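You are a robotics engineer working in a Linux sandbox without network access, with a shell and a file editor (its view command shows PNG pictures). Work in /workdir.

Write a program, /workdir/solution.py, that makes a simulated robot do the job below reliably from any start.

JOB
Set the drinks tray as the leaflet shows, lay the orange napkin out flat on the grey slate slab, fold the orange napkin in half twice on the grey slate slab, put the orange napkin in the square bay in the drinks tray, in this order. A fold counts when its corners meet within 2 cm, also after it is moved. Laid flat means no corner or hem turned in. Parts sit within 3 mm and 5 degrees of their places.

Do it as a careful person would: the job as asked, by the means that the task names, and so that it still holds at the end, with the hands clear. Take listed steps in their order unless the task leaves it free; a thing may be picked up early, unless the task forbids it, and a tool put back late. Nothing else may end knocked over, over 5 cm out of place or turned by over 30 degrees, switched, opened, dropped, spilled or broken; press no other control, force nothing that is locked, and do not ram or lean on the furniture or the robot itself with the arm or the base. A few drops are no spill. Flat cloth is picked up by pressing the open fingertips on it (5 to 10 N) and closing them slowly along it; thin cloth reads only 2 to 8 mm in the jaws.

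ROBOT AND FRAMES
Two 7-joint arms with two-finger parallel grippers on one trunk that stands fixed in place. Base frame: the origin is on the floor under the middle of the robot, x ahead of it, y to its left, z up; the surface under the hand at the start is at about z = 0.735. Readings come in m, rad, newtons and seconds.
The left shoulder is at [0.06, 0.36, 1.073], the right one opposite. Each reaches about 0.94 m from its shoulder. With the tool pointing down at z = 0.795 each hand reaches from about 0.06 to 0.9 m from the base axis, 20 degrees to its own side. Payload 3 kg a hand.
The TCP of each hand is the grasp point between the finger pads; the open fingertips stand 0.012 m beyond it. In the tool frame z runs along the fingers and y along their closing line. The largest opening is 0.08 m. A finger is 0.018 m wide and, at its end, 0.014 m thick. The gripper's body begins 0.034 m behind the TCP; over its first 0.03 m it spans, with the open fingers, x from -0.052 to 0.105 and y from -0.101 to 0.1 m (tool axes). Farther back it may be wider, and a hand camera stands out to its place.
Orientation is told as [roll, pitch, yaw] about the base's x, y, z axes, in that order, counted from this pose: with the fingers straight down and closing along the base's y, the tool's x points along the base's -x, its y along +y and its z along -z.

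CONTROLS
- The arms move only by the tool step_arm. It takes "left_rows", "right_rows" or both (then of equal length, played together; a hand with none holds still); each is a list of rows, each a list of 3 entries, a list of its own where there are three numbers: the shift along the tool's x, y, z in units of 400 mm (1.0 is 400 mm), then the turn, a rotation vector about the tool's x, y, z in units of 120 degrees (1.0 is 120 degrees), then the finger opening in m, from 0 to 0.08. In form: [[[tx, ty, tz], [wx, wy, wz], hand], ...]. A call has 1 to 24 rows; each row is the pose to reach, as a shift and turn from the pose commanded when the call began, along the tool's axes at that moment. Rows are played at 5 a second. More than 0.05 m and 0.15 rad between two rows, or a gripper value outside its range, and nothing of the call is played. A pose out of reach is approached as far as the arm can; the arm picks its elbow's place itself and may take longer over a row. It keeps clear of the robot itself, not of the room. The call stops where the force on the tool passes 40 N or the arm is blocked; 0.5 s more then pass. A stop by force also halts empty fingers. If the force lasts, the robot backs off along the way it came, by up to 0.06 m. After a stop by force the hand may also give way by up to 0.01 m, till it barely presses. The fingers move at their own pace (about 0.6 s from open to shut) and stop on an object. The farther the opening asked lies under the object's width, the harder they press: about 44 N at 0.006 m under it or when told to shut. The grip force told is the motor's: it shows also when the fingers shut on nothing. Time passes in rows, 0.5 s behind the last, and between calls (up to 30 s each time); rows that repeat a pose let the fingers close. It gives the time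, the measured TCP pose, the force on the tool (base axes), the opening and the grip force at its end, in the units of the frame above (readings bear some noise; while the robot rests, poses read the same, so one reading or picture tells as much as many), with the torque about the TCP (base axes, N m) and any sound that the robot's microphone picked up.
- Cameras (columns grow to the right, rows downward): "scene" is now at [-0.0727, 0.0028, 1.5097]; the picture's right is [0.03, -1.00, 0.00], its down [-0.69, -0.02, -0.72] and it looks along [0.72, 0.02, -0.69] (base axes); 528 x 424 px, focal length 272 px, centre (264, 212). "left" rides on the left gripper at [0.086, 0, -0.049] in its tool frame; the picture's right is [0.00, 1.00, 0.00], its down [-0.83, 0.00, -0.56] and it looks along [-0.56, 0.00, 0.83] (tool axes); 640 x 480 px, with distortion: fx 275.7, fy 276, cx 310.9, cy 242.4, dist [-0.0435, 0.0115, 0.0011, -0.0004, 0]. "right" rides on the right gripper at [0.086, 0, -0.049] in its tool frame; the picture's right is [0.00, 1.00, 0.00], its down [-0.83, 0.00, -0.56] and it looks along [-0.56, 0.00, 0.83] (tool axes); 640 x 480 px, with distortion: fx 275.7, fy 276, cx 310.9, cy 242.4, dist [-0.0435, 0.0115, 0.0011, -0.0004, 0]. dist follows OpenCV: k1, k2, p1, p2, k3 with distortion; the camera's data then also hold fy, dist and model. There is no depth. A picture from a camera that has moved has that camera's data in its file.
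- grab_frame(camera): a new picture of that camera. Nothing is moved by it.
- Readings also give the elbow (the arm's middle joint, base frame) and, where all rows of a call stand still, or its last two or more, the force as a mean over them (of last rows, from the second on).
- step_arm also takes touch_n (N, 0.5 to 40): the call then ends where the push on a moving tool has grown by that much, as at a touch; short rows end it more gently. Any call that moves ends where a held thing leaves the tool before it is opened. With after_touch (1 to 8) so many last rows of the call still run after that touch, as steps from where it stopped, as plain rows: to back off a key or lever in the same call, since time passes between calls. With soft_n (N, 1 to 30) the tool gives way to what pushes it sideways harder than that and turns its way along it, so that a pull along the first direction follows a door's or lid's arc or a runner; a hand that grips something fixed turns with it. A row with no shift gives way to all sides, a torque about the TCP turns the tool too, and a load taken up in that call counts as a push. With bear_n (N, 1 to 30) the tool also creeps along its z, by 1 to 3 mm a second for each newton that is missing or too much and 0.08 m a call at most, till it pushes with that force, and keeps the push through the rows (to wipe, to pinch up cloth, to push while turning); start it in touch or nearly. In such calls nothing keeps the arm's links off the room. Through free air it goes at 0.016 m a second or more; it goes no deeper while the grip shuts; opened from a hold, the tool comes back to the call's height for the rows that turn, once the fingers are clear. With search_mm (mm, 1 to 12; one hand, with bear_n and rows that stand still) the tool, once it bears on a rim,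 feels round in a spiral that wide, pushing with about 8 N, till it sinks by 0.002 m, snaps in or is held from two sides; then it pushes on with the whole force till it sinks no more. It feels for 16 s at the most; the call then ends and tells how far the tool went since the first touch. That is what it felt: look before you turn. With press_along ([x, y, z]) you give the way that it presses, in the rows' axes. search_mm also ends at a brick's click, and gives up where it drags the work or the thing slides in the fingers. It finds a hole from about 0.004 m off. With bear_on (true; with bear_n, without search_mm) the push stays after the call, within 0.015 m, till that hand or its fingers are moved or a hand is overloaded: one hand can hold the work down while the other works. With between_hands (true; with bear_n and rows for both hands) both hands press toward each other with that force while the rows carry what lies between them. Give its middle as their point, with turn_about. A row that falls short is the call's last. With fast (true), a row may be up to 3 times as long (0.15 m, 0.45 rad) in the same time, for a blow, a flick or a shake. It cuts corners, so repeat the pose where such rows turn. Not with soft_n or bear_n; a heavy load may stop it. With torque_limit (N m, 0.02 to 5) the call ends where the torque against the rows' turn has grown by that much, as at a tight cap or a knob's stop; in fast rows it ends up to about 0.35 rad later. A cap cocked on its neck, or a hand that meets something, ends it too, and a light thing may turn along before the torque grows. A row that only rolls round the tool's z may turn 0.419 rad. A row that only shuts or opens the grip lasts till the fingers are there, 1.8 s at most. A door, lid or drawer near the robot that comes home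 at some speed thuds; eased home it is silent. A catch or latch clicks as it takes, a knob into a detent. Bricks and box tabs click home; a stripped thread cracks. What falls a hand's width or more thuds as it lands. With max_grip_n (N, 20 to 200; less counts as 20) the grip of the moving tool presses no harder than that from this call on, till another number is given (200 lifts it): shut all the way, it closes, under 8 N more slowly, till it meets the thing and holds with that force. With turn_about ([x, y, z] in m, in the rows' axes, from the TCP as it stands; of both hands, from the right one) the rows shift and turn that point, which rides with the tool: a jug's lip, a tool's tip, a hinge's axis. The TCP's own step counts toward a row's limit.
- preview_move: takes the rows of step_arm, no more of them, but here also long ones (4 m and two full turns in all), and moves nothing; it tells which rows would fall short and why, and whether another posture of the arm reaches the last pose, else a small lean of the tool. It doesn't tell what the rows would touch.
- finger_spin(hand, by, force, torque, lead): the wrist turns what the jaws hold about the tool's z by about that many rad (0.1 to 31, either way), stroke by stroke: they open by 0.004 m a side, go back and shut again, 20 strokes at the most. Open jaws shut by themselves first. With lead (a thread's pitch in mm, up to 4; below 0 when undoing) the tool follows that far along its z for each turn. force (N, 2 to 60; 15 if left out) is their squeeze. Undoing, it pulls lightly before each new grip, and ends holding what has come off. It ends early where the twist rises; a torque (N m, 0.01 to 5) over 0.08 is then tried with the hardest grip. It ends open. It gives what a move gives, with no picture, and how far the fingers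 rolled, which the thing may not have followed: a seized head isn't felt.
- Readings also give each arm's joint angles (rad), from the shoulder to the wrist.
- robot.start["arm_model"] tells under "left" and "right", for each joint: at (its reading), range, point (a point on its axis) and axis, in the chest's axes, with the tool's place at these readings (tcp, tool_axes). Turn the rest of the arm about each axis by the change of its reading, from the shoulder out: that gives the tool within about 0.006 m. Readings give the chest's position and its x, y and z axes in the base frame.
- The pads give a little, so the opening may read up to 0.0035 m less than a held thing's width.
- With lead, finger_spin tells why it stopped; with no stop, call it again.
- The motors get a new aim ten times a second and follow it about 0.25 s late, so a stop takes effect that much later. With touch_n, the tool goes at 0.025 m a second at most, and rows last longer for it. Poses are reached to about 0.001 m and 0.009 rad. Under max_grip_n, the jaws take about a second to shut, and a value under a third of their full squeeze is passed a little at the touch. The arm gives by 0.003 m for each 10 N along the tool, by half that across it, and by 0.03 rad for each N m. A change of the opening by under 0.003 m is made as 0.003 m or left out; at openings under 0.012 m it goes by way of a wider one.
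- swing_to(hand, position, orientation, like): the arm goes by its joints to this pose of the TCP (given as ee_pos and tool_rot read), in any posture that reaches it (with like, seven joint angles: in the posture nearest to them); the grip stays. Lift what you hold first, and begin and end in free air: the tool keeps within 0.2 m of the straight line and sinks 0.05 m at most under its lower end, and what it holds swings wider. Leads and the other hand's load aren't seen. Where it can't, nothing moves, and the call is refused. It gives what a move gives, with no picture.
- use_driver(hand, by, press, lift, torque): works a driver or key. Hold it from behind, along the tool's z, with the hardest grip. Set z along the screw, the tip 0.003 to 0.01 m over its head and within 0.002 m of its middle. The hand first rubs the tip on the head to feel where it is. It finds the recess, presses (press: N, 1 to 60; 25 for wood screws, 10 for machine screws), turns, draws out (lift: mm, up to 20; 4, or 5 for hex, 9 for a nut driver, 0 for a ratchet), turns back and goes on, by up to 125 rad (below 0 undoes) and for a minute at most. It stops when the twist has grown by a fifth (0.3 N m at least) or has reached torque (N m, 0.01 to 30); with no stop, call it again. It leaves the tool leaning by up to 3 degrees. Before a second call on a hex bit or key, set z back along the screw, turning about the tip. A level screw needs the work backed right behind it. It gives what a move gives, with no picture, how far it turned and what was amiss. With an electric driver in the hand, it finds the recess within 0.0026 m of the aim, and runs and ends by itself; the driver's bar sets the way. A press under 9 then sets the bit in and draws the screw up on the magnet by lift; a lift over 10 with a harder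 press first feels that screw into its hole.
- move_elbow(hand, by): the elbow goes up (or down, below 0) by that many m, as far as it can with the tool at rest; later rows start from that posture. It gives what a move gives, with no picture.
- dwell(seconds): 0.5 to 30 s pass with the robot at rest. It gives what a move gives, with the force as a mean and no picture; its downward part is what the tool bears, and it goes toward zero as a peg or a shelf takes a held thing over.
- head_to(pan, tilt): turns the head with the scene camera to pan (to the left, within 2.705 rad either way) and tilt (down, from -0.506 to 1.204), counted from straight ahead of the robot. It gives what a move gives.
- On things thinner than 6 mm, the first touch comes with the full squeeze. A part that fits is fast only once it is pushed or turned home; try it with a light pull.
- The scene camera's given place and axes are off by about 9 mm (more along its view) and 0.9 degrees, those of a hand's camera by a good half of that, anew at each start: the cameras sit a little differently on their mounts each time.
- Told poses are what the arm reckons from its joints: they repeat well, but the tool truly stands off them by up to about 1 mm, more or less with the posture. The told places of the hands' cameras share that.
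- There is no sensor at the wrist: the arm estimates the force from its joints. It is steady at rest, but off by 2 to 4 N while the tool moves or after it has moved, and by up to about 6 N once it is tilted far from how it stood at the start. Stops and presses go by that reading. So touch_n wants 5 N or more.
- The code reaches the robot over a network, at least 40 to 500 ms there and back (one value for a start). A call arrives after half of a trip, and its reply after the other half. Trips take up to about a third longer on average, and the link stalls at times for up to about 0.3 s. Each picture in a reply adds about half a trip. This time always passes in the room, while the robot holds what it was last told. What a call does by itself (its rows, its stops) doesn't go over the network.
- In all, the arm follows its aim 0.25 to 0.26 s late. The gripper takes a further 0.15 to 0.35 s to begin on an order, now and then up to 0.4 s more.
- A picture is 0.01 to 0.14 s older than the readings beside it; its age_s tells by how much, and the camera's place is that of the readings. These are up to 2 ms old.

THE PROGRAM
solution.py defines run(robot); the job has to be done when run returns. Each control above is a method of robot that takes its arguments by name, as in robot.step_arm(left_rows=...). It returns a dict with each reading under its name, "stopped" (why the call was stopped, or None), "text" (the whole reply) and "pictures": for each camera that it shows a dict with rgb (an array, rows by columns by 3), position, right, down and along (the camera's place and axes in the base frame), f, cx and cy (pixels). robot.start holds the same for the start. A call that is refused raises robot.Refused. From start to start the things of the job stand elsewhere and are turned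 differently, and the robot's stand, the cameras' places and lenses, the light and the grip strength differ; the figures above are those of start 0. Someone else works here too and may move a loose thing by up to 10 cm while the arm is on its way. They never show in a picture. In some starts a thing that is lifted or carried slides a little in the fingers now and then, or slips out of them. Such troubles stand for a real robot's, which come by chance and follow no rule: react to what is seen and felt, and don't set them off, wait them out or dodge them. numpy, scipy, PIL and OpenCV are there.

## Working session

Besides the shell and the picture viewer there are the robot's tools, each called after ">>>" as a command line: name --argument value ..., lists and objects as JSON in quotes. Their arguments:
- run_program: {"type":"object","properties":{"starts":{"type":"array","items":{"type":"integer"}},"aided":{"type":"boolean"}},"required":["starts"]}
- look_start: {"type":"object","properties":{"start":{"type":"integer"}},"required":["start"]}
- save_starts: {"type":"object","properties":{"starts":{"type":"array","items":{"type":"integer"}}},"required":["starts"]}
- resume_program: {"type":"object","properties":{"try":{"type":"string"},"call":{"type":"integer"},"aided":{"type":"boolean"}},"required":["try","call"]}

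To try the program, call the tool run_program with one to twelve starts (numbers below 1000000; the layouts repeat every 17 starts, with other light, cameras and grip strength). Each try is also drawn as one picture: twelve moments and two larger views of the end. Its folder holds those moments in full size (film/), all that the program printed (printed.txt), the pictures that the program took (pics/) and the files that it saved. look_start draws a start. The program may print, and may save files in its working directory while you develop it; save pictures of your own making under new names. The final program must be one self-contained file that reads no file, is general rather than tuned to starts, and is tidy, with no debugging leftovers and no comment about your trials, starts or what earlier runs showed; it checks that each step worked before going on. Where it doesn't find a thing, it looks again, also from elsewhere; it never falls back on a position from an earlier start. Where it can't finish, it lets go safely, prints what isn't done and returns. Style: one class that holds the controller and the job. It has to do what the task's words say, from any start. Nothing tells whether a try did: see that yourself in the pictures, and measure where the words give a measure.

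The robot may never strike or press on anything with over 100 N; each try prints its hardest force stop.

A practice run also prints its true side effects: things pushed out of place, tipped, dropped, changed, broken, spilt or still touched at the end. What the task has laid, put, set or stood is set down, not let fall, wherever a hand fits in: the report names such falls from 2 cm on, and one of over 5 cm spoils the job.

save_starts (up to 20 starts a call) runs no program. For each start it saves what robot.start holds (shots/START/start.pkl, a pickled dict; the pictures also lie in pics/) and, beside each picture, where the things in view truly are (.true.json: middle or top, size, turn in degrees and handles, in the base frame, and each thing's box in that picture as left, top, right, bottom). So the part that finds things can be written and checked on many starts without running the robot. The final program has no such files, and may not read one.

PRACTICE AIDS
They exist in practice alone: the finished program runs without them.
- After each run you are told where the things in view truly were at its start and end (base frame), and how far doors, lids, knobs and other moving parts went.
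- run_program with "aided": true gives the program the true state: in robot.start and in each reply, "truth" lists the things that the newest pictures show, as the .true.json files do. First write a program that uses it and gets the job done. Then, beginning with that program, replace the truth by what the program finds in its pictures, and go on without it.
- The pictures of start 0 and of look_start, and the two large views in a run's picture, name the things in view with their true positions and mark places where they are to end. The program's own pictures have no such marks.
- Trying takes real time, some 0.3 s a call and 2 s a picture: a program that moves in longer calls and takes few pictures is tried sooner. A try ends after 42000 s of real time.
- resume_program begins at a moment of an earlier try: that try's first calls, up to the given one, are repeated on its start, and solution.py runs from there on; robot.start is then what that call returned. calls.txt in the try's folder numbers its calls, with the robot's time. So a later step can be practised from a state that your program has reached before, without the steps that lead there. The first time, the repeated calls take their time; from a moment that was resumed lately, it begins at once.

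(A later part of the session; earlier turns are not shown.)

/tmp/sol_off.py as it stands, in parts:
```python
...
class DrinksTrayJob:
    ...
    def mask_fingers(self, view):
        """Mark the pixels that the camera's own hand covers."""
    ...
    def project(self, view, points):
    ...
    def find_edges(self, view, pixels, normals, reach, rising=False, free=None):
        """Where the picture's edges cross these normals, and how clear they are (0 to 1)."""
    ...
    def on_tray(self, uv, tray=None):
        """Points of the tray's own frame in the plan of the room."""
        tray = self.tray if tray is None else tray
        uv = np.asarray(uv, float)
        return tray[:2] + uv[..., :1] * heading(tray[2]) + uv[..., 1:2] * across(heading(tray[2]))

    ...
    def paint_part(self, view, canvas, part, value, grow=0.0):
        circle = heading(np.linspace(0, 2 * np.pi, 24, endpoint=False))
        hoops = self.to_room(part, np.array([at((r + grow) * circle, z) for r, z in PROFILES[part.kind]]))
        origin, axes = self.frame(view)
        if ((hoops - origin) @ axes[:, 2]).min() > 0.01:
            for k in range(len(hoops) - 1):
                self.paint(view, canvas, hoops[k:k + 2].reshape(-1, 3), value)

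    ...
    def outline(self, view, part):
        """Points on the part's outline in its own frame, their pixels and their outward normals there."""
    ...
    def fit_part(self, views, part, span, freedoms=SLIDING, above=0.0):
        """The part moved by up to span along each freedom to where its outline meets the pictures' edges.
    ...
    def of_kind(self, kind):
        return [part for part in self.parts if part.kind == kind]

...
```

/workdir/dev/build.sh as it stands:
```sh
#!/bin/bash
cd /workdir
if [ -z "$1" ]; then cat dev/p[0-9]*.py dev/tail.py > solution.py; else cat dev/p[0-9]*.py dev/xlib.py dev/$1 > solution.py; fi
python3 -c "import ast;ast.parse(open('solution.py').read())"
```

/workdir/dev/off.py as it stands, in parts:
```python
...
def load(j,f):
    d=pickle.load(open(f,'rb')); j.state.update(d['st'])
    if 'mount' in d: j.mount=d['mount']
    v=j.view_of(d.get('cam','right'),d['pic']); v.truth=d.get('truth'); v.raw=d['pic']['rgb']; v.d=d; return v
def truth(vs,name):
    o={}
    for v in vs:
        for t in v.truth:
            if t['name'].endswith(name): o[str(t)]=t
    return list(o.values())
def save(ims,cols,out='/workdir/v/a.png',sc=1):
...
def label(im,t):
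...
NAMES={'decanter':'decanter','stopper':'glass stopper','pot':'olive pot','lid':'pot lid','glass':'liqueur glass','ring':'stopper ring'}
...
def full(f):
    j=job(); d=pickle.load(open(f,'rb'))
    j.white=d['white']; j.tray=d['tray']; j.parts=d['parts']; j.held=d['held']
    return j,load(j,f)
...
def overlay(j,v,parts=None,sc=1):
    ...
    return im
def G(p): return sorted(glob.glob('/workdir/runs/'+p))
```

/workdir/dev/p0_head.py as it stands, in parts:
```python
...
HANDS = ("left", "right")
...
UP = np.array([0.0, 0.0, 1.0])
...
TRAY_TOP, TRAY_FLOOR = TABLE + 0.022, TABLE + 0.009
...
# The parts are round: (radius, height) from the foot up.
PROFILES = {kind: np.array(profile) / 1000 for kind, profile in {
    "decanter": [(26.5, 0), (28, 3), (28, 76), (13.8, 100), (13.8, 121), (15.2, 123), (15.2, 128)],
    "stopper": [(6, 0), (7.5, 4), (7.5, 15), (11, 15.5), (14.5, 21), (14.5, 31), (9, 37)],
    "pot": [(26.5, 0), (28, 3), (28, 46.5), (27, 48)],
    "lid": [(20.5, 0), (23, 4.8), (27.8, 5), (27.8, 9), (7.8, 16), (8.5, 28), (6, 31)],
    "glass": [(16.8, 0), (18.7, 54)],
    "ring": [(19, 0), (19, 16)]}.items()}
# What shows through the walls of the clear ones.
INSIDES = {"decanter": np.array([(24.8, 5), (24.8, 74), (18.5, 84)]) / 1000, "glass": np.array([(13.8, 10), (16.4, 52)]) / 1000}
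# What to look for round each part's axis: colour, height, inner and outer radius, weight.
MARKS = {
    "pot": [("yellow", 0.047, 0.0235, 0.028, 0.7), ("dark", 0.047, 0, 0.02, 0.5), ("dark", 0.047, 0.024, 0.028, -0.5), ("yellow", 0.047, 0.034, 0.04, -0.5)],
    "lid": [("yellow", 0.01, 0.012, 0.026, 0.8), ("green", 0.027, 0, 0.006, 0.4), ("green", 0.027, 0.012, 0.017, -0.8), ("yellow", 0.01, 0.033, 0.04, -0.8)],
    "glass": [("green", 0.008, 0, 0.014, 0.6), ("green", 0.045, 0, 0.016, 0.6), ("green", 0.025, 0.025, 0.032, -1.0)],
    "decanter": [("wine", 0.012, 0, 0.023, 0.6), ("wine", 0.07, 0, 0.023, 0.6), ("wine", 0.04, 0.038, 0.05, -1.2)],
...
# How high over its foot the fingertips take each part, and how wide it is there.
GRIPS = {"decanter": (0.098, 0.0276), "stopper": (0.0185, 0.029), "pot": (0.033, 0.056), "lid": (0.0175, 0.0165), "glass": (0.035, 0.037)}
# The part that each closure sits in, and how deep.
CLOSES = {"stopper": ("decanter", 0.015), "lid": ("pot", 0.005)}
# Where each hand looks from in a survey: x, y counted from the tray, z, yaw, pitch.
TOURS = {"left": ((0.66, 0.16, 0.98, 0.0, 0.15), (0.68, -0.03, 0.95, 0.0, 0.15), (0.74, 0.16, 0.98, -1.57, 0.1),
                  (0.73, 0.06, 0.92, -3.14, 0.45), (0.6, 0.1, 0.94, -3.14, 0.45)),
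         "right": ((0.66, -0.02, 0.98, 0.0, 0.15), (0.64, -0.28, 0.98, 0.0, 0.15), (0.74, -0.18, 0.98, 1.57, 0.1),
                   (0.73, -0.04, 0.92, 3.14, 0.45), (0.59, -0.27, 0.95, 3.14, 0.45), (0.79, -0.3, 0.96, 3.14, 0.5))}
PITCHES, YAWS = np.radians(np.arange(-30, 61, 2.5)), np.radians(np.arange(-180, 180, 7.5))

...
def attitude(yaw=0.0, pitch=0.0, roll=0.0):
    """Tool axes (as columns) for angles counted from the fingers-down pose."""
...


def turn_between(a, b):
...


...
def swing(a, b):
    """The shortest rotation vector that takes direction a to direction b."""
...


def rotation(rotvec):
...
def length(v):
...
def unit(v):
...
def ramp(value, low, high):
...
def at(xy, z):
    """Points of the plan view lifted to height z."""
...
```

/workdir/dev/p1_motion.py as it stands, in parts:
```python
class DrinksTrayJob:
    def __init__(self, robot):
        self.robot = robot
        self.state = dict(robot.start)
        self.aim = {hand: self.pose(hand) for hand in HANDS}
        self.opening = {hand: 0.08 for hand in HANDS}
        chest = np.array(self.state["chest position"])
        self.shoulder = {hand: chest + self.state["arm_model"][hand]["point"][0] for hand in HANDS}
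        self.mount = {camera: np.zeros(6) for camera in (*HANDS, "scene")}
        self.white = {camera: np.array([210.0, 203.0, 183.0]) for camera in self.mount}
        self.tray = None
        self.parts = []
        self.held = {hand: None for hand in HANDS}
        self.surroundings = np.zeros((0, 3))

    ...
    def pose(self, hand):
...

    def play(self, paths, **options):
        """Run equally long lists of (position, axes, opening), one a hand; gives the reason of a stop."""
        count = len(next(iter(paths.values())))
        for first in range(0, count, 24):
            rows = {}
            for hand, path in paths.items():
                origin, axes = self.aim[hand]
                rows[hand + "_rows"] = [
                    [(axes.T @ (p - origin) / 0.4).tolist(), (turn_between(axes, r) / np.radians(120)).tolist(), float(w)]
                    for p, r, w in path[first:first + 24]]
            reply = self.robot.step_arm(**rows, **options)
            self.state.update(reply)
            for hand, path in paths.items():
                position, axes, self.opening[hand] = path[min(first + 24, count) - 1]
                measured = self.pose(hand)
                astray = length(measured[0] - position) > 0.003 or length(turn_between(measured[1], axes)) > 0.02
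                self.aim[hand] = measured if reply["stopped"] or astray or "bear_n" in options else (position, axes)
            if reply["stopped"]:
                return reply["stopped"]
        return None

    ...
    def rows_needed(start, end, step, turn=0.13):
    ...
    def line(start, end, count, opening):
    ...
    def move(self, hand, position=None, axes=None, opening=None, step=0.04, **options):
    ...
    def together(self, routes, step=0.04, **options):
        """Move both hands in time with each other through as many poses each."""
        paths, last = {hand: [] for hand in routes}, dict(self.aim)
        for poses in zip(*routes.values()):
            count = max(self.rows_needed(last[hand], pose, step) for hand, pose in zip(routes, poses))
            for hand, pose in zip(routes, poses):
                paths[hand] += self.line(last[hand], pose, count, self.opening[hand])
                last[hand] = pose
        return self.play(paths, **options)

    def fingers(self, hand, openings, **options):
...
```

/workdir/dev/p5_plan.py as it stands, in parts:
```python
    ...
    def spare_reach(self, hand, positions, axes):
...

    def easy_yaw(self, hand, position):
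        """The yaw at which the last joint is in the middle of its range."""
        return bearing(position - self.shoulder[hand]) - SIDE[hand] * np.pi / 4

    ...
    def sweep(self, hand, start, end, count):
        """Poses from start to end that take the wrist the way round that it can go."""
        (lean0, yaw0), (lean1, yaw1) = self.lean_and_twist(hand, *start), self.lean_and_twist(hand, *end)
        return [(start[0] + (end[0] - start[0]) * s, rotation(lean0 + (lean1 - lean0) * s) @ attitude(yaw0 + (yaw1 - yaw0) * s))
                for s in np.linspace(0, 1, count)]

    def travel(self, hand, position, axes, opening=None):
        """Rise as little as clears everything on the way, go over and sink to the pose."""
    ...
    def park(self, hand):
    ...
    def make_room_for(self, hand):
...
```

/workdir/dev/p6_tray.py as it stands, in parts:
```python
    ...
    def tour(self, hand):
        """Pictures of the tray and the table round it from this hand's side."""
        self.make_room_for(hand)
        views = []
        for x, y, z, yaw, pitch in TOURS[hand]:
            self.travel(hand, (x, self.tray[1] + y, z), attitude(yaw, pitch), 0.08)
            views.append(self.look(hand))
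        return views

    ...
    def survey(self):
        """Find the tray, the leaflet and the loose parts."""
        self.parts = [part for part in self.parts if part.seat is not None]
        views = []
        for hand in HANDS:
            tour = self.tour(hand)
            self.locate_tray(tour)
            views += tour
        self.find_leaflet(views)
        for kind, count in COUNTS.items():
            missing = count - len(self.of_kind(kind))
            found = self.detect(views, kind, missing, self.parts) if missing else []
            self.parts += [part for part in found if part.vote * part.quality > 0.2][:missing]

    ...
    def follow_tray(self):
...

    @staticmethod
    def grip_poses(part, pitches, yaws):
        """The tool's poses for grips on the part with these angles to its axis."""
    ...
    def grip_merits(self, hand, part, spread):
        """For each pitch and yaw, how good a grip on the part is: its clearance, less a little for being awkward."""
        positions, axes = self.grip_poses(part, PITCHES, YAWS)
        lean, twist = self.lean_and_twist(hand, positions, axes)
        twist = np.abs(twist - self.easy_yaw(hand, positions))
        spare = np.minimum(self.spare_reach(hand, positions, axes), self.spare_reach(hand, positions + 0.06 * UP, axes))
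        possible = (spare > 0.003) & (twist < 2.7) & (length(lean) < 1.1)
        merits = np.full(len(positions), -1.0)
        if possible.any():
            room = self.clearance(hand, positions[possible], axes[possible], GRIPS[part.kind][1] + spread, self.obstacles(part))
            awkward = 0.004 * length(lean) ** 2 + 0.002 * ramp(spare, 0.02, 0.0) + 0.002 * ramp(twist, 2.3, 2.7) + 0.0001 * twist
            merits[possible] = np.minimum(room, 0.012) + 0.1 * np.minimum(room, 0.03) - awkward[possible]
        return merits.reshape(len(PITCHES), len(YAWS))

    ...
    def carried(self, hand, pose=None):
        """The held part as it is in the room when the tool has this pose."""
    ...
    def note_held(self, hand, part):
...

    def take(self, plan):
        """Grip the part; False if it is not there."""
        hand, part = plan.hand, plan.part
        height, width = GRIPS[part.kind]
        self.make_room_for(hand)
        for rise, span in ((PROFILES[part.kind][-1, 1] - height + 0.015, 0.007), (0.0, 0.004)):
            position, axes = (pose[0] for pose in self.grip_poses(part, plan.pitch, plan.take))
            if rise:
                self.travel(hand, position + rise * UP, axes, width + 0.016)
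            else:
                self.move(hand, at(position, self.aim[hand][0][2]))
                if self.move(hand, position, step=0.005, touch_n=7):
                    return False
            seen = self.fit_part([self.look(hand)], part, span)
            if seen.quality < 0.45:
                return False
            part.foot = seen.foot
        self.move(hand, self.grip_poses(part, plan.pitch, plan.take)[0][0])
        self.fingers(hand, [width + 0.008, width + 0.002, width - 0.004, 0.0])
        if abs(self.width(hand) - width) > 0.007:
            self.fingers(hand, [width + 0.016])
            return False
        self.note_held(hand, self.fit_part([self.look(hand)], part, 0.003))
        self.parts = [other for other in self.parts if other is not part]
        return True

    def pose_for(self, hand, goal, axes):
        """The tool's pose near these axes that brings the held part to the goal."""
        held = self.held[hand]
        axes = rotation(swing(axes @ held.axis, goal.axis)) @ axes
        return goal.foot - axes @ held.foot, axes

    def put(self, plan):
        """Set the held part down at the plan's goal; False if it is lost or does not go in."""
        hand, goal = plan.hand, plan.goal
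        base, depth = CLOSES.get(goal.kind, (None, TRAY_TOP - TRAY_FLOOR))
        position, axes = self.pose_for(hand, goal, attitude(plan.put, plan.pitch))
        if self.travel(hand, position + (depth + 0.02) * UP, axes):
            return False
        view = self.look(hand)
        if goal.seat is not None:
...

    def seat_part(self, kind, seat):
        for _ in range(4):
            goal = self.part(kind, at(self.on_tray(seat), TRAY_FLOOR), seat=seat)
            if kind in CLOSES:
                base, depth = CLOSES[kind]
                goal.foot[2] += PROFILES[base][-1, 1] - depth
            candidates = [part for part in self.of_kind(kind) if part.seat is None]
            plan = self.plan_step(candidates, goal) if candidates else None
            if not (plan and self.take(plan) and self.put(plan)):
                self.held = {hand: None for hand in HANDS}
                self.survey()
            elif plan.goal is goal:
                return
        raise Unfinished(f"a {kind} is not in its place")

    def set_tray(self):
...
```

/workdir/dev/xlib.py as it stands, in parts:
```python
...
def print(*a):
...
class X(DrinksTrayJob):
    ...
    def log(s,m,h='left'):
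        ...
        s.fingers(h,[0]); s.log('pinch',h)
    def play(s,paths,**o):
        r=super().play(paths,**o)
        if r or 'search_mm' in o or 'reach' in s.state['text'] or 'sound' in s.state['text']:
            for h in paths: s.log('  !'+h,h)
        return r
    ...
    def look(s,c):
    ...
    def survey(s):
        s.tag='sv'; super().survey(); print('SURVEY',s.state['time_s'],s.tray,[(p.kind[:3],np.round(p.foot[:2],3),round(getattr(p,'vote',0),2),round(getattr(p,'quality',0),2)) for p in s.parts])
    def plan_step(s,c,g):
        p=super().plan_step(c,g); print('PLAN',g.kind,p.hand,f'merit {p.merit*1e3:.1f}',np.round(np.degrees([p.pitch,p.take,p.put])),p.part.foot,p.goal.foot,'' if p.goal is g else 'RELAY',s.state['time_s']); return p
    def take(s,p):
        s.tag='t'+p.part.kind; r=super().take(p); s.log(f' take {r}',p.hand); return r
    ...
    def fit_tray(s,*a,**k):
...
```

View /workdir/v/a.png

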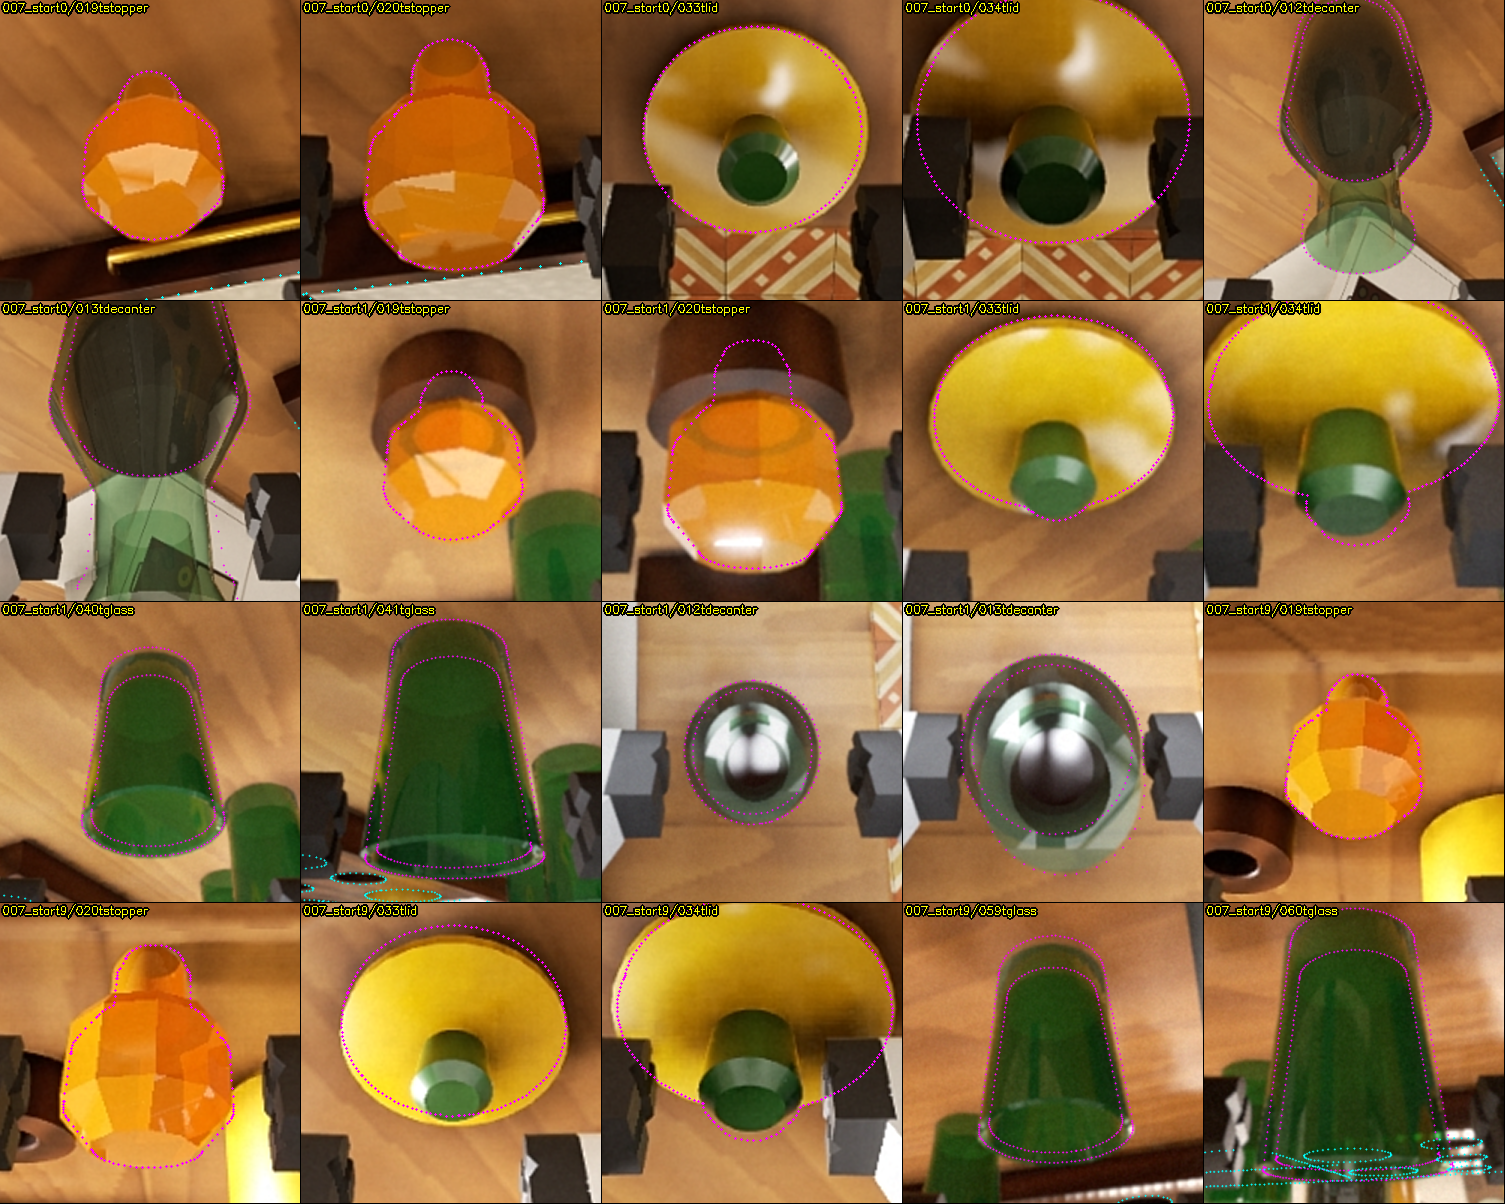

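```bash
cd /workdir; python3 - <<'E'
p=open('dev/p0_head.py').read()
a=p.index("PROFILES = {"); b=p.index("# What to look for round")
p=p[:a]+'''PROFILES = {kind: np.array(profile) / 1000 for kind, profile in {
    "decanter": [(26.5, 0), (28, 3), (28, 76), (13.8, 100), (13.8, 121), (15.2, 123), (15.2, 128)],
    "stopper": [(6.5, 0), (7.5, 3), (7.5, 15), (10, 15.2), (15, 20), (15, 29), (8, 36)],
    "pot": [(26.5, 0), (28, 3), (28, 46.5), (27, 48)],
    "lid": [(20.5, 0), (23, 4.8), (28.7, 5), (28.7, 9), (7, 16), (8.5, 27), (5, 30)],
    "glass": [(16.8, 0), (18.7, 54)],
    "ring": [(19, 0), (19, 16)]}.items()}
# Shapes whose outlines show within those of the parts.
INSIDES = {kind: np.array(profile) / 1000 for kind, profile in {
    "decanter": [(24.8, 5), (24.8, 74), (18.5, 84)],
    "pot": [(24, 47.8), (24, 48)],
    "lid": [(7, 16), (8.5, 27), (5, 30)],
    "glass": [(13.8, 10), (16.4, 52)]}.items()}
'''+p[b:]
open('dev/p0_head.py','w').write(p)
E
cat > dev/t_prof.py <<'E'
exec(open('/workdir/dev/off.py').read())
ba=pickle.load(open('/workdir/dev/ba.pkl','rb'))
ims=[]
for kind in sys.argv[1:]:
    I=[]
    for r in ba:
        fs=G(r+f'/*t{kind}.pkl'); n=[int(os.path.basename(f)[:3]) for f in fs]
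        for i,f in enumerate(fs):
            if n[i]-1 in n or n[i]+1 not in n: continue
            j,v=full(f); j2,v2=full(fs[i+1]); j.mount=ba[r][0]; j.mask_fingers(v); j.mask_fingers(v2)
            p=min([p for p in j.parts if p.kind==kind],key=lambda p:length(p.foot-v.tool[0]))
            above=0.0
            if kind=='stopper' and not j.of_kind('ring'): above=0.016; p.foot[2]+=0.001
            V=[v,v2]
            p=j.fit_part(V,p,0.004,above=above); j.parts=[]
            I.append(SimpleNamespace(j=j,V=V,p=p,above=above,f=f))
    A0=np.concatenate([PROFILES[kind],INSIDES.get(kind,np.zeros((0,2)))]); na=len(PROFILES[kind]); A=A0.copy()
    for reach in (6,5,4,3,3,2,2):
        rows=[];rhs=[]
        for i,s in enumerate(I):
            j=s.j
            for v in s.V:
                for off,pr in ((0,A[:na]),(na,A[na:])):
                    if not len(pr): continue
                    PROFILES[kind]=pr; INSIDES.pop(kind,None)
                    P,px,nr=j.outline(v,s.p); fd,w=j.find_edges(v,px,nr,reach); w=w*(P[:,2]>=s.above)
                    g=np.sum((fd-px)*nr,1); w=np.sqrt(w/(1+(g/(reach/3))**2))
                    d=lambda D:np.sum((j.project(v,s.p.foot+P+1e-4*D)-px)*nr,1)/1e-4
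                    dr,dz=d(at(unit(P[:,:2]),0.)),d(UP)
                    J=np.zeros((len(P),A.size+2*len(I)))
                    for k in range(len(pr)):
                        b=np.interp(P[:,2],pr[:,1],np.eye(len(pr))[k]); J[:,2*(off+k)]=b*dr; J[:,2*(off+k)+1]=b*dz
                    J[:,A.size+2*i]=d(np.eye(3)[0]); J[:,A.size+2*i+1]=d(np.eye(3)[1])
                    rows.append(J*w[:,None]); rhs.append(g*w)
        N=A.size+2*len(I); pw=np.r_[np.full(A.size,1500.),np.full(2*len(I),300.)]; pw[1]=1e6
        x=np.linalg.lstsq(np.vstack(rows+[np.diag(pw)]),np.concatenate(rhs+[pw*np.r_[(A0-A).ravel(),np.zeros(2*len(I))]]),rcond=None)[0]
        A=A+x[:A.size].reshape(-1,2)
        for lo,hi in ((0,na),(na,len(A))):
            for k in range(lo+1,hi): A[k,1]=max(A[k,1],A[k-1,1]+0.0002)
        for i,s in enumerate(I): s.p.foot[:2]+=x[A.size+2*i:][:2]
    PROFILES[kind]=A[:na]
    if len(A)>na: INSIDES[kind]=A[na:]
    print(kind,[tuple(a) for a in np.round(A[:na]*1e3,1).tolist()],[tuple(a) for a in np.round(A[na:]*1e3,1).tolist()])
    for s in I:
        t=min((s.p.foot[:2]-t['centre'][:2] for t in truth(s.V,NAMES[kind])),key=length)
        F=[s.j.fit_part([v],s.p,0.004,above=s.above) for v in s.V]
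        print('  ',s.f[14:-4],np.round(t*1e3,1),[(np.round((f.foot-s.p.foot)[:2]*1e3,1).tolist(),round(float(f.quality),2)) for f in F])
    for s in I[:5]:
        j,v,p=s.j,s.V[1],s.p
        im=overlay(j,v,[p],2); c=(j.project(v,p.foot+UP*PROFILES[kind][-1,1]*(0.5 if kind!='decanter' else .8))*2).astype(int); R=220 if kind!='stopper' else 150
        ims.append(label(cv2.resize(im[max(c[1]-R,0):c[1]+R,c[0]-R:c[0]+R],(260,260),interpolation=cv2.INTER_AREA),s.f[14:-4]))
save(ims,6)
E
python3 dev/t_prof.py stopper lid glass pot decanter
```

```text
stopper [(6.1, 0.0), (7.5, 3.2), (7.8, 15.0), (10.0, 15.2), (14.8, 18.2), (14.7, 30.7), (8.7, 37.3)] []
   007_start0/019tstopper [0.2 1.3] [([0.0, -0.1], 0.95), ([0.0, 0.1], 0.88)]
   007_start1/019tstopper [-1.6 -1.3] [([-0.1, -0.1], 0.95), ([0.1, 0.1], 0.88)]
   007_start9/019tstopper [1.1 0.5] [([-0.3, 0.2], 0.94), ([0.1, -0.4], 0.89)]
lid [(20.5, 0.0), (23.0, 4.8), (27.6, 6.1), (28.2, 10.6), (7.0, 16.0), (9.1, 27.6), (5.8, 31.1)] [(7.7, 15.6), (8.9, 27.5), (5.7, 31.2)]
   007_start0/033tlid [-0.3  0.7] [([-0.2, -0.1], 0.94), ([0.3, 0.4], 0.88)]
   007_start1/033tlid [-1.5 -1.3] [([0.0, -0.2], 0.93), ([-0.0, 0.1], 0.94)]
   007_start9/033tlid [0.7 0.7] [([-0.2, 0.0], 0.96), ([0.1, -0.0], 0.97)]
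   007_start9/052tlid [-0.4  0.7] [([-0.0, -0.2], 0.95), ([0.0, 0.2], 0.88)]
glass [(16.8, 0.0), (18.8, 54.2)] [(15.5, 11.4), (17.0, 53.8)]
   007_start1/040tglass [-0.6  0.7] [([0.0, -0.0], 0.75), ([-0.0, 0.0], 0.87)]
   007_start1/047tglass [-0.1  0. ] [([-0.3, -0.4], 0.84), ([0.1, 0.2], 0.83)]
   007_start1/054tglass [-0.6  0.4] [([-0.4, -0.6], 0.75), ([0.1, 0.3], 0.8)]
   007_start1/061tglass [-0.4 -0. ] [([-0.1, -0.0], 0.8), ([-0.0, -0.0], 0.84)]
   007_start1/068tglass [-0.  -0.1] [([-0.5, -0.5], 0.77), ([0.2, 0.2], 0.77)]
   007_start1/075tglass [-0.8  0. ] [([0.0, -0.2], 0.73), ([0.0, 0.1], 0.81)]
   007_start9/059tglass [ 2.9 -0.1] [([-0.3, 0.3], 0.73), ([0.4, -0.2], 0.7)]
   007_start9/066tglass [ 2.3 -2.4] [([-0.1, 0.0], 0.71), ([0.2, -0.1], 0.64)]
   007_start9/079tglass [ 2.2 -2. ] [([-0.1, 0.1], 0.76), ([0.4, -0.7], 0.63)]
   007_start9/092tglass [ 2.2 -1.7] [([-0.0, 0.1], 0.75), ([0.5, -0.9], 0.62)]
   007_start9/105tglass [ 2.3 -1.9] [([-0.2, 0.1], 0.74), ([0.4, -0.6], 0.63)]
pot [(24.7, 0.0), (27.9, 3.2), (27.9, 46.6), (27.1, 48.2)] [(23.3, 48.3), (23.3, 48.5)]
   007_start0/026tpot [0.2 1.4] [([-0.0, -0.1], 1.0), ([0.1, 0.0], 0.96)]
   007_start1/026tpot [ 0.5 -1.1] [([-0.3, 0.1], 0.99), ([0.2, -0.1], 0.97)]
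   007_start9/026tpot [0.9 0.8] [([-0.1, 0.1], 0.93), ([0.1, -0.1], 0.8)]
decanter [(26.5, 0.0), (28.0, 2.7), (27.9, 75.0), (12.9, 100.1), (12.0, 121.0), (14.3, 122.6), (14.9, 128.0)] [(23.6, 7.2), (25.5, 73.4), (18.7, 84.0)]
   007_start0/012tdecanter [-0.3  1.7] [([-0.1, 0.0], 0.82), ([0.2, 0.1], 0.84)]
   007_start1/012tdecanter [-1.3 -1.2] [([0.2, -0.1], 0.77), ([-0.1, 0.1], 0.66)]
   007_start9/012tdecanter [0.6 0.6] [([0.0, -0.1], 0.88), ([0.1, 0.1], 0.88)]
```

View /workdir/v/a.png

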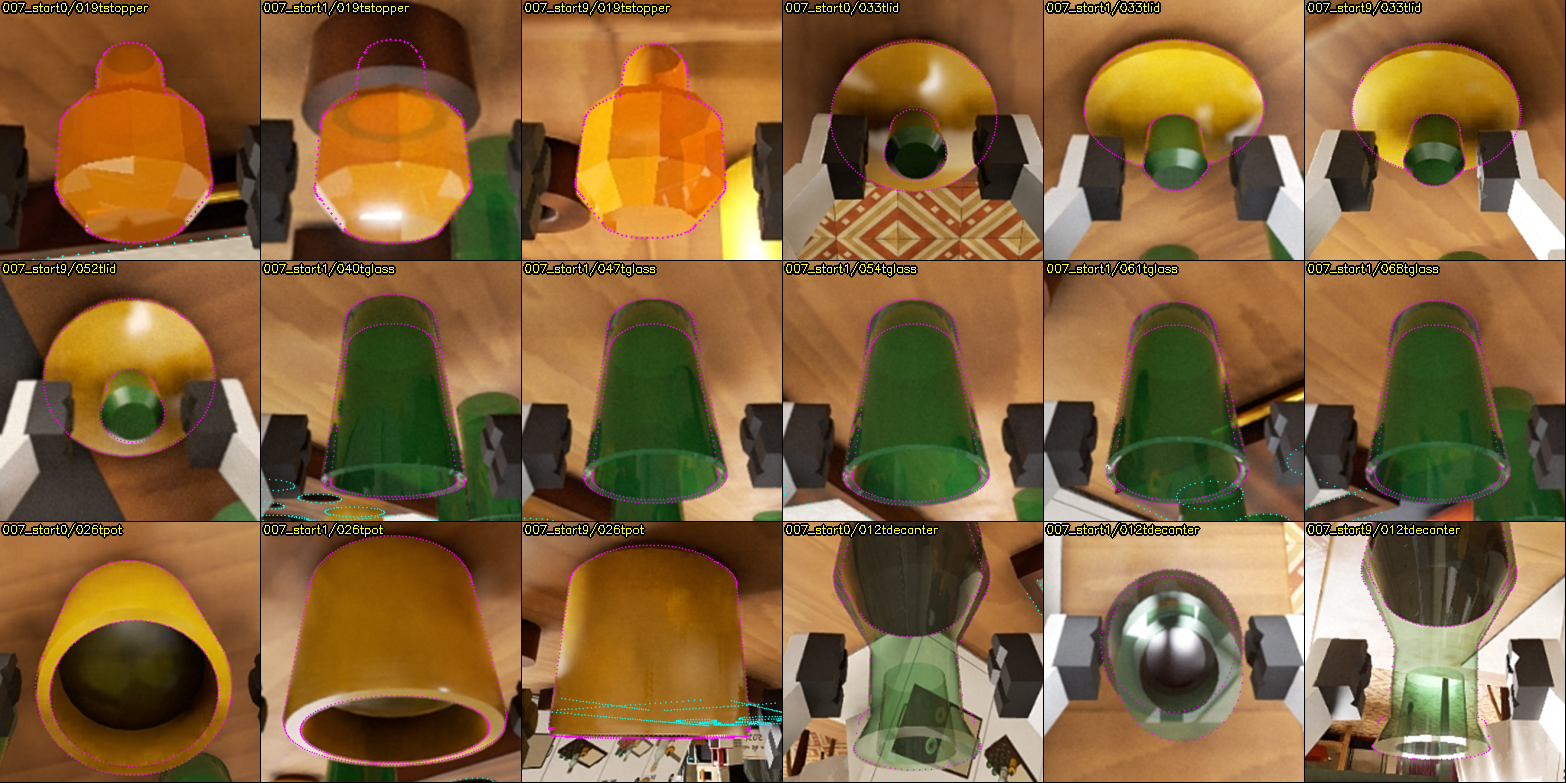

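```bash
cd /workdir; python3 - <<'E'
import re
p=open('dev/p0_head.py').read()
a=p.index("PROFILES = {"); b=p.index("# What to look for round")
p=p[:a]+'''PROFILES = {kind: np.array(profile) / 1000 for kind, profile in {
    "decanter": [(26.5, 0), (28, 2.7), (28, 75), (12.9, 100), (12.2, 121), (14.3, 122.6), (14.9, 128)],
    "stopper": [(6.1, 0), (7.5, 3.2), (7.8, 15), (10, 15.2), (14.8, 18.2), (14.7, 30.7), (8.7, 37.3)],
    "pot": [(24.7, 0), (27.9, 3.2), (27.9, 46.6), (27.1, 48.2)],
    "lid": [(20.5, 0), (22.5, 5.8), (27.6, 6.1), (28.2, 10.6), (7.7, 15.6), (9, 27.5), (5.7, 31.2)],
    "glass": [(16.8, 0), (18.8, 54.2)],
    "ring": [(19, 0), (19, 16)]}.items()}
# Shapes whose outlines show within those of the parts.
INSIDES = {kind: np.array(profile) / 1000 for kind, profile in {
    "decanter": [(24.2, 6.5), (25.3, 73.5), (18.7, 84)],
    "pot": [(23.3, 48.2), (23.3, 48.4)],
    "lid": [(7.7, 15.6), (9, 27.5), (5.7, 31.2)],
    "glass": [(15.5, 11.4), (17, 53.8)]}.items()}
'''+p[b:]
a=p.index("TOURS = {"); b=p.index("PITCHES, YAWS")
p=p[:a]+'''TOURS = {"left": ((0.66, 0.16, 0.98, 0.0, 0.15), (0.68, -0.01, 0.95, 0.0, 0.15), (0.74, 0.16, 0.98, -1.57, 0.1),
                  (0.73, 0.06, 0.94, -3.14, 0.45), (0.6, 0.1, 0.94, -3.14, 0.45)),
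         "right": ((0.66, -0.02, 0.98, 0.0, 0.15), (0.64, -0.28, 0.98, 0.0, 0.15), (0.74, -0.18, 0.98, 1.57, 0.1),
                   (0.73, -0.04, 0.94, 3.14, 0.45), (0.59, -0.27, 0.95, 3.14, 0.45), (0.79, -0.3, 0.96, 3.14, 0.5))}
# Close looks at the empty tray, which pin down how each camera sits on its hand.
CLOSE_LOOKS = {"left": ((0.72, 0.08, 0.835, -1.4, 0.0), (0.75, 0.04, 0.835, -0.3, -0.15)),
               "right": ((0.74, -0.06, 0.835, 1.4, 0.0), (0.75, -0.02, 0.835, 0.3, -0.15))}
'''+p[b:]
p=p.replace('"decanter": (0.098, 0.0276)','"decanter": (0.098, 0.027)').replace('"lid": ("pot", 0.005)','"lid": ("pot", 0.006)').replace('"lid": (0.0175, 0.0165)','"lid": (0.0175, 0.017)')
open('dev/p0_head.py','w').write(p)

p=open('dev/p1_motion.py').read()
p=p.replace("        self.aim = {hand: self.pose(hand) for hand in HANDS}\n","")
a=p.index("    def play("); b=p.index("    @staticmethod\n    def rows_needed")
p=p[:a]+'''    def play(self, paths, **options):
        """Run equally long lists of (position, axes, opening), one a hand; gives the reason of a stop."""
        while any(paths.values()):
            lead = max(self.rows_needed(self.pose(hand), path[0], 0.048, 0.145) for hand, path in paths.items())
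            paths = {hand: self.line(self.pose(hand), path[0], lead, path[0][2]) + path[1:] for hand, path in paths.items()}
            rows = {}
            for hand, path in paths.items():
                origin, axes = self.pose(hand)
                self.opening[hand] = path[:24][-1][2]
                rows[hand + "_rows"] = [[((p - origin) @ axes / 0.4).tolist(), (turn_between(axes, r) / np.radians(120)).tolist(), float(w)]
                                        for p, r, w in path[:24]]
            self.state.update(self.robot.step_arm(**rows, **options))
            if self.state["stopped"]:
                return self.state["stopped"]
            paths = {hand: path[24:] for hand, path in paths.items()}
        return None

'''+p[b:]
p=p.replace("dict(self.aim)","{hand: self.pose(hand) for hand in routes}")
open('dev/p1_motion.py','w').write(p)
import glob
for f in glob.glob('dev/p[0-9]*.py')+['dev/xlib.py']:
    p=open(f).read(); p=re.sub(r'\b(self|s)\.aim\[(\w+)\]',r'\1.pose(\2)',p); p=p.replace("np.round((s.pose(h)[0]-s.pose(h)[0])*1000,1),",""); open(f,'w').write(p)

p=open('dev/p5_plan.py').read()
p=p.replace('''        return [(start[0] + (end[0] - start[0]) * s, rotation(lean0 + (lean1 - lean0) * s) @ attitude(yaw0 + (yaw1 - yaw0) * s))
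                for s in np.linspace(0, 1, count)]
''','''        return [self.within_reach(hand, start[0] + (end[0] - start[0]) * s,
                                  rotation(lean0 + (lean1 - lean0) * s) @ attitude(yaw0 + (yaw1 - yaw0) * s))
                for s in np.linspace(0, 1, count)]
''')
p=p.replace('''    def easy_yaw(''','''    def within_reach(self, hand, position, axes):
        short = max(0.0, 0.002 - self.spare_reach(hand, position, axes))
        return position + short * unit(at(self.shoulder[hand] - position, 0.0)), axes

    def easy_yaw(''')
open('dev/p5_plan.py','w').write(p)

p=open('dev/p6_tray.py').read()
p=p.replace("for x, y, z, yaw, pitch in TOURS[hand]:","for x, y, z, yaw, pitch in TOURS[hand] if self.mount[hand].any() else CLOSE_LOOKS[hand] + TOURS[hand]:")
p=p.replace("            views += tour\n","            views += tour[-len(TOURS[hand]):]\n")
p=p.replace("        return merits.reshape(len(PITCHES), len(YAWS))","        grazing_view = 0.003 * ramp(-PITCHES, 0.05, 0.5)\n        return merits.reshape(len(PITCHES), len(YAWS)) - grazing_view[:, None]")
a=p.index("    def take("); b=p.index("    def seat_part")
p=p[:a]+'''    def take(self, plan):
        """Grip the part; False if it is not there."""
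        hand, part = plan.hand, plan.part
        height, width = GRIPS[part.kind]
        hidden = PROFILES["ring"][-1, 1] if part.kind == "stopper" else 0.0
        self.make_room_for(hand)
        for rise, span in ((PROFILES[part.kind][-1, 1] - height + 0.015, 0.007), (0.0, 0.004)):
            position, axes = (pose[0] for pose in self.grip_poses(part, plan.pitch, plan.take))
            if rise:
                self.travel(hand, position + rise * UP, axes, width + 0.016)
            else:
                self.move(hand, at(position, self.pose(hand)[0][2]), axes)
                if self.move(hand, position, axes, step=0.005, touch_n=7):
                    return False
            seen = self.fit_part([self.look(hand)], part, span, above=hidden)
            if seen.quality < 0.45:
                return False
            part.foot = seen.foot
        self.move(hand, self.grip_poses(part, plan.pitch, plan.take)[0][0], axes)
        self.fingers(hand, [width + 0.008, width + 0.002, width - 0.004, 0.0])
        if abs(self.width(hand) - width) > 0.007:
            self.fingers(hand, [width + 0.016])
            return False
        self.parts = [other for other in self.parts if other is not part]
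        self.note_held(hand, self.fit_part([self.look(hand)], part, 0.003, above=hidden))
        return True

    def check_held(self, view):
        """Follow the held part if it has slid or turned between the pads."""
        hand = view.camera
        part, (position, axes) = self.carried(hand), self.pose(hand)
        pivoting = np.append(np.cross(axes[:, 1], part.foot - position), np.cross(axes[:, 1], part.axis)) / 0.04
        seen = self.fit_part([view], part, 0.003, np.array([np.append(axes[:, 0], [0, 0, 0]), np.append(axes[:, 2], [0, 0, 0]), pivoting]))
        if seen.quality > 0.45 and length(seen.foot - part.foot) > 0.0015:
            self.note_held(hand, seen)

    def pose_for(self, hand, goal, axes):
        """The tool's pose near these axes that brings the held part to the goal."""
        held = self.held[hand]
        axes = rotation(swing(axes @ held.axis, goal.axis)) @ axes
        return goal.foot - axes @ held.foot, axes

    def put(self, plan):
        """Set the held part down at the plan's goal; False if it is lost or does not go in."""
        hand, goal = plan.hand, plan.goal
        base, depth = CLOSES.get(goal.kind, (None, TRAY_TOP - TRAY_FLOOR))
        position, axes = self.pose_for(hand, goal, attitude(plan.put, plan.pitch))
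        if self.travel(hand, position + (depth + 0.02) * UP, axes):
            return False
        view = self.look(hand)
        self.check_held(view)
        if goal.seat is not None:
            self.paint_part(view, view.free, self.carried(hand), 0, 0.003)
            self.fit_tray([view], (6, 3, 2))
            self.follow_tray()
            goal.foot[:2] = self.on_tray(goal.seat)
            if base:
                seen = self.fit_part([view], self.of_kind(base)[0], 0.002, above=0.02)
                goal.foot[:2] = (seen if seen.quality > 0.5 else goal).foot[:2]
        position, axes = self.pose_for(hand, goal, axes)
        self.move(hand, position + (depth + 0.004) * UP, axes)
        self.move(hand, position + (depth + 0.003) * UP, axes)
        self.move(hand, position - 0.005 * UP, axes, step=0.003, touch_n=6)
        if self.pose(hand)[0][2] > position[2] + 0.003:
            self.fingers(hand, [0.0] * 3, bear_n=8, search_mm=4, press_along=(-UP @ axes).tolist())
        self.check_held(self.look(hand))
        self.fingers(hand, [GRIPS[goal.kind][1] + 0.008] * 2)
        self.held[hand] = None
        self.parts.append(goal)
        self.move(hand, self.pose(hand)[0] + 0.04 * UP, step=0.02)
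        self.look(hand)
        return True

'''+p[b:]
open('dev/p6_tray.py','w').write(p)
p=open('dev/xlib.py').read()
p=p.replace("[(p.kind[:3],np.round(p.foot[:2],3),round(getattr(p,'vote',0),2),round(getattr(p,'quality',0),2)) for p in s.parts]","' '.join(f\"{p.kind[:3]}({p.foot[0]:.2f},{p.foot[1]:.2f}){getattr(p,'vote',0)*getattr(p,'quality',0):.2f}\" for p in s.parts)")
p=p.replace("r=super().play(paths,**o)","r=super().play(paths,**o); s.left_to_go={h:np.round((s.pose(h)[0]-p[-1][0])*1e3,1) for h,p in paths.items()}").replace("s.log('  !'+h,h)","s.log(f'  !{h} {s.left_to_go[h]}',h)")
open('dev/xlib.py','w').write(p)
E
cat > dev/x3.py <<'E'
def run(robot):
    s=X(robot)
    try:
        s.set_tray()
    except Unfinished as e: builtins.print(e)
    for h in HANDS: s.park(h)
    pickle.dump({k:getattr(s,k) for k in ('mount','white','tray','parts','surroundings')},open('state.pk','wb'))
E
dev/build.sh x3.py
```

```text
(no output)
```

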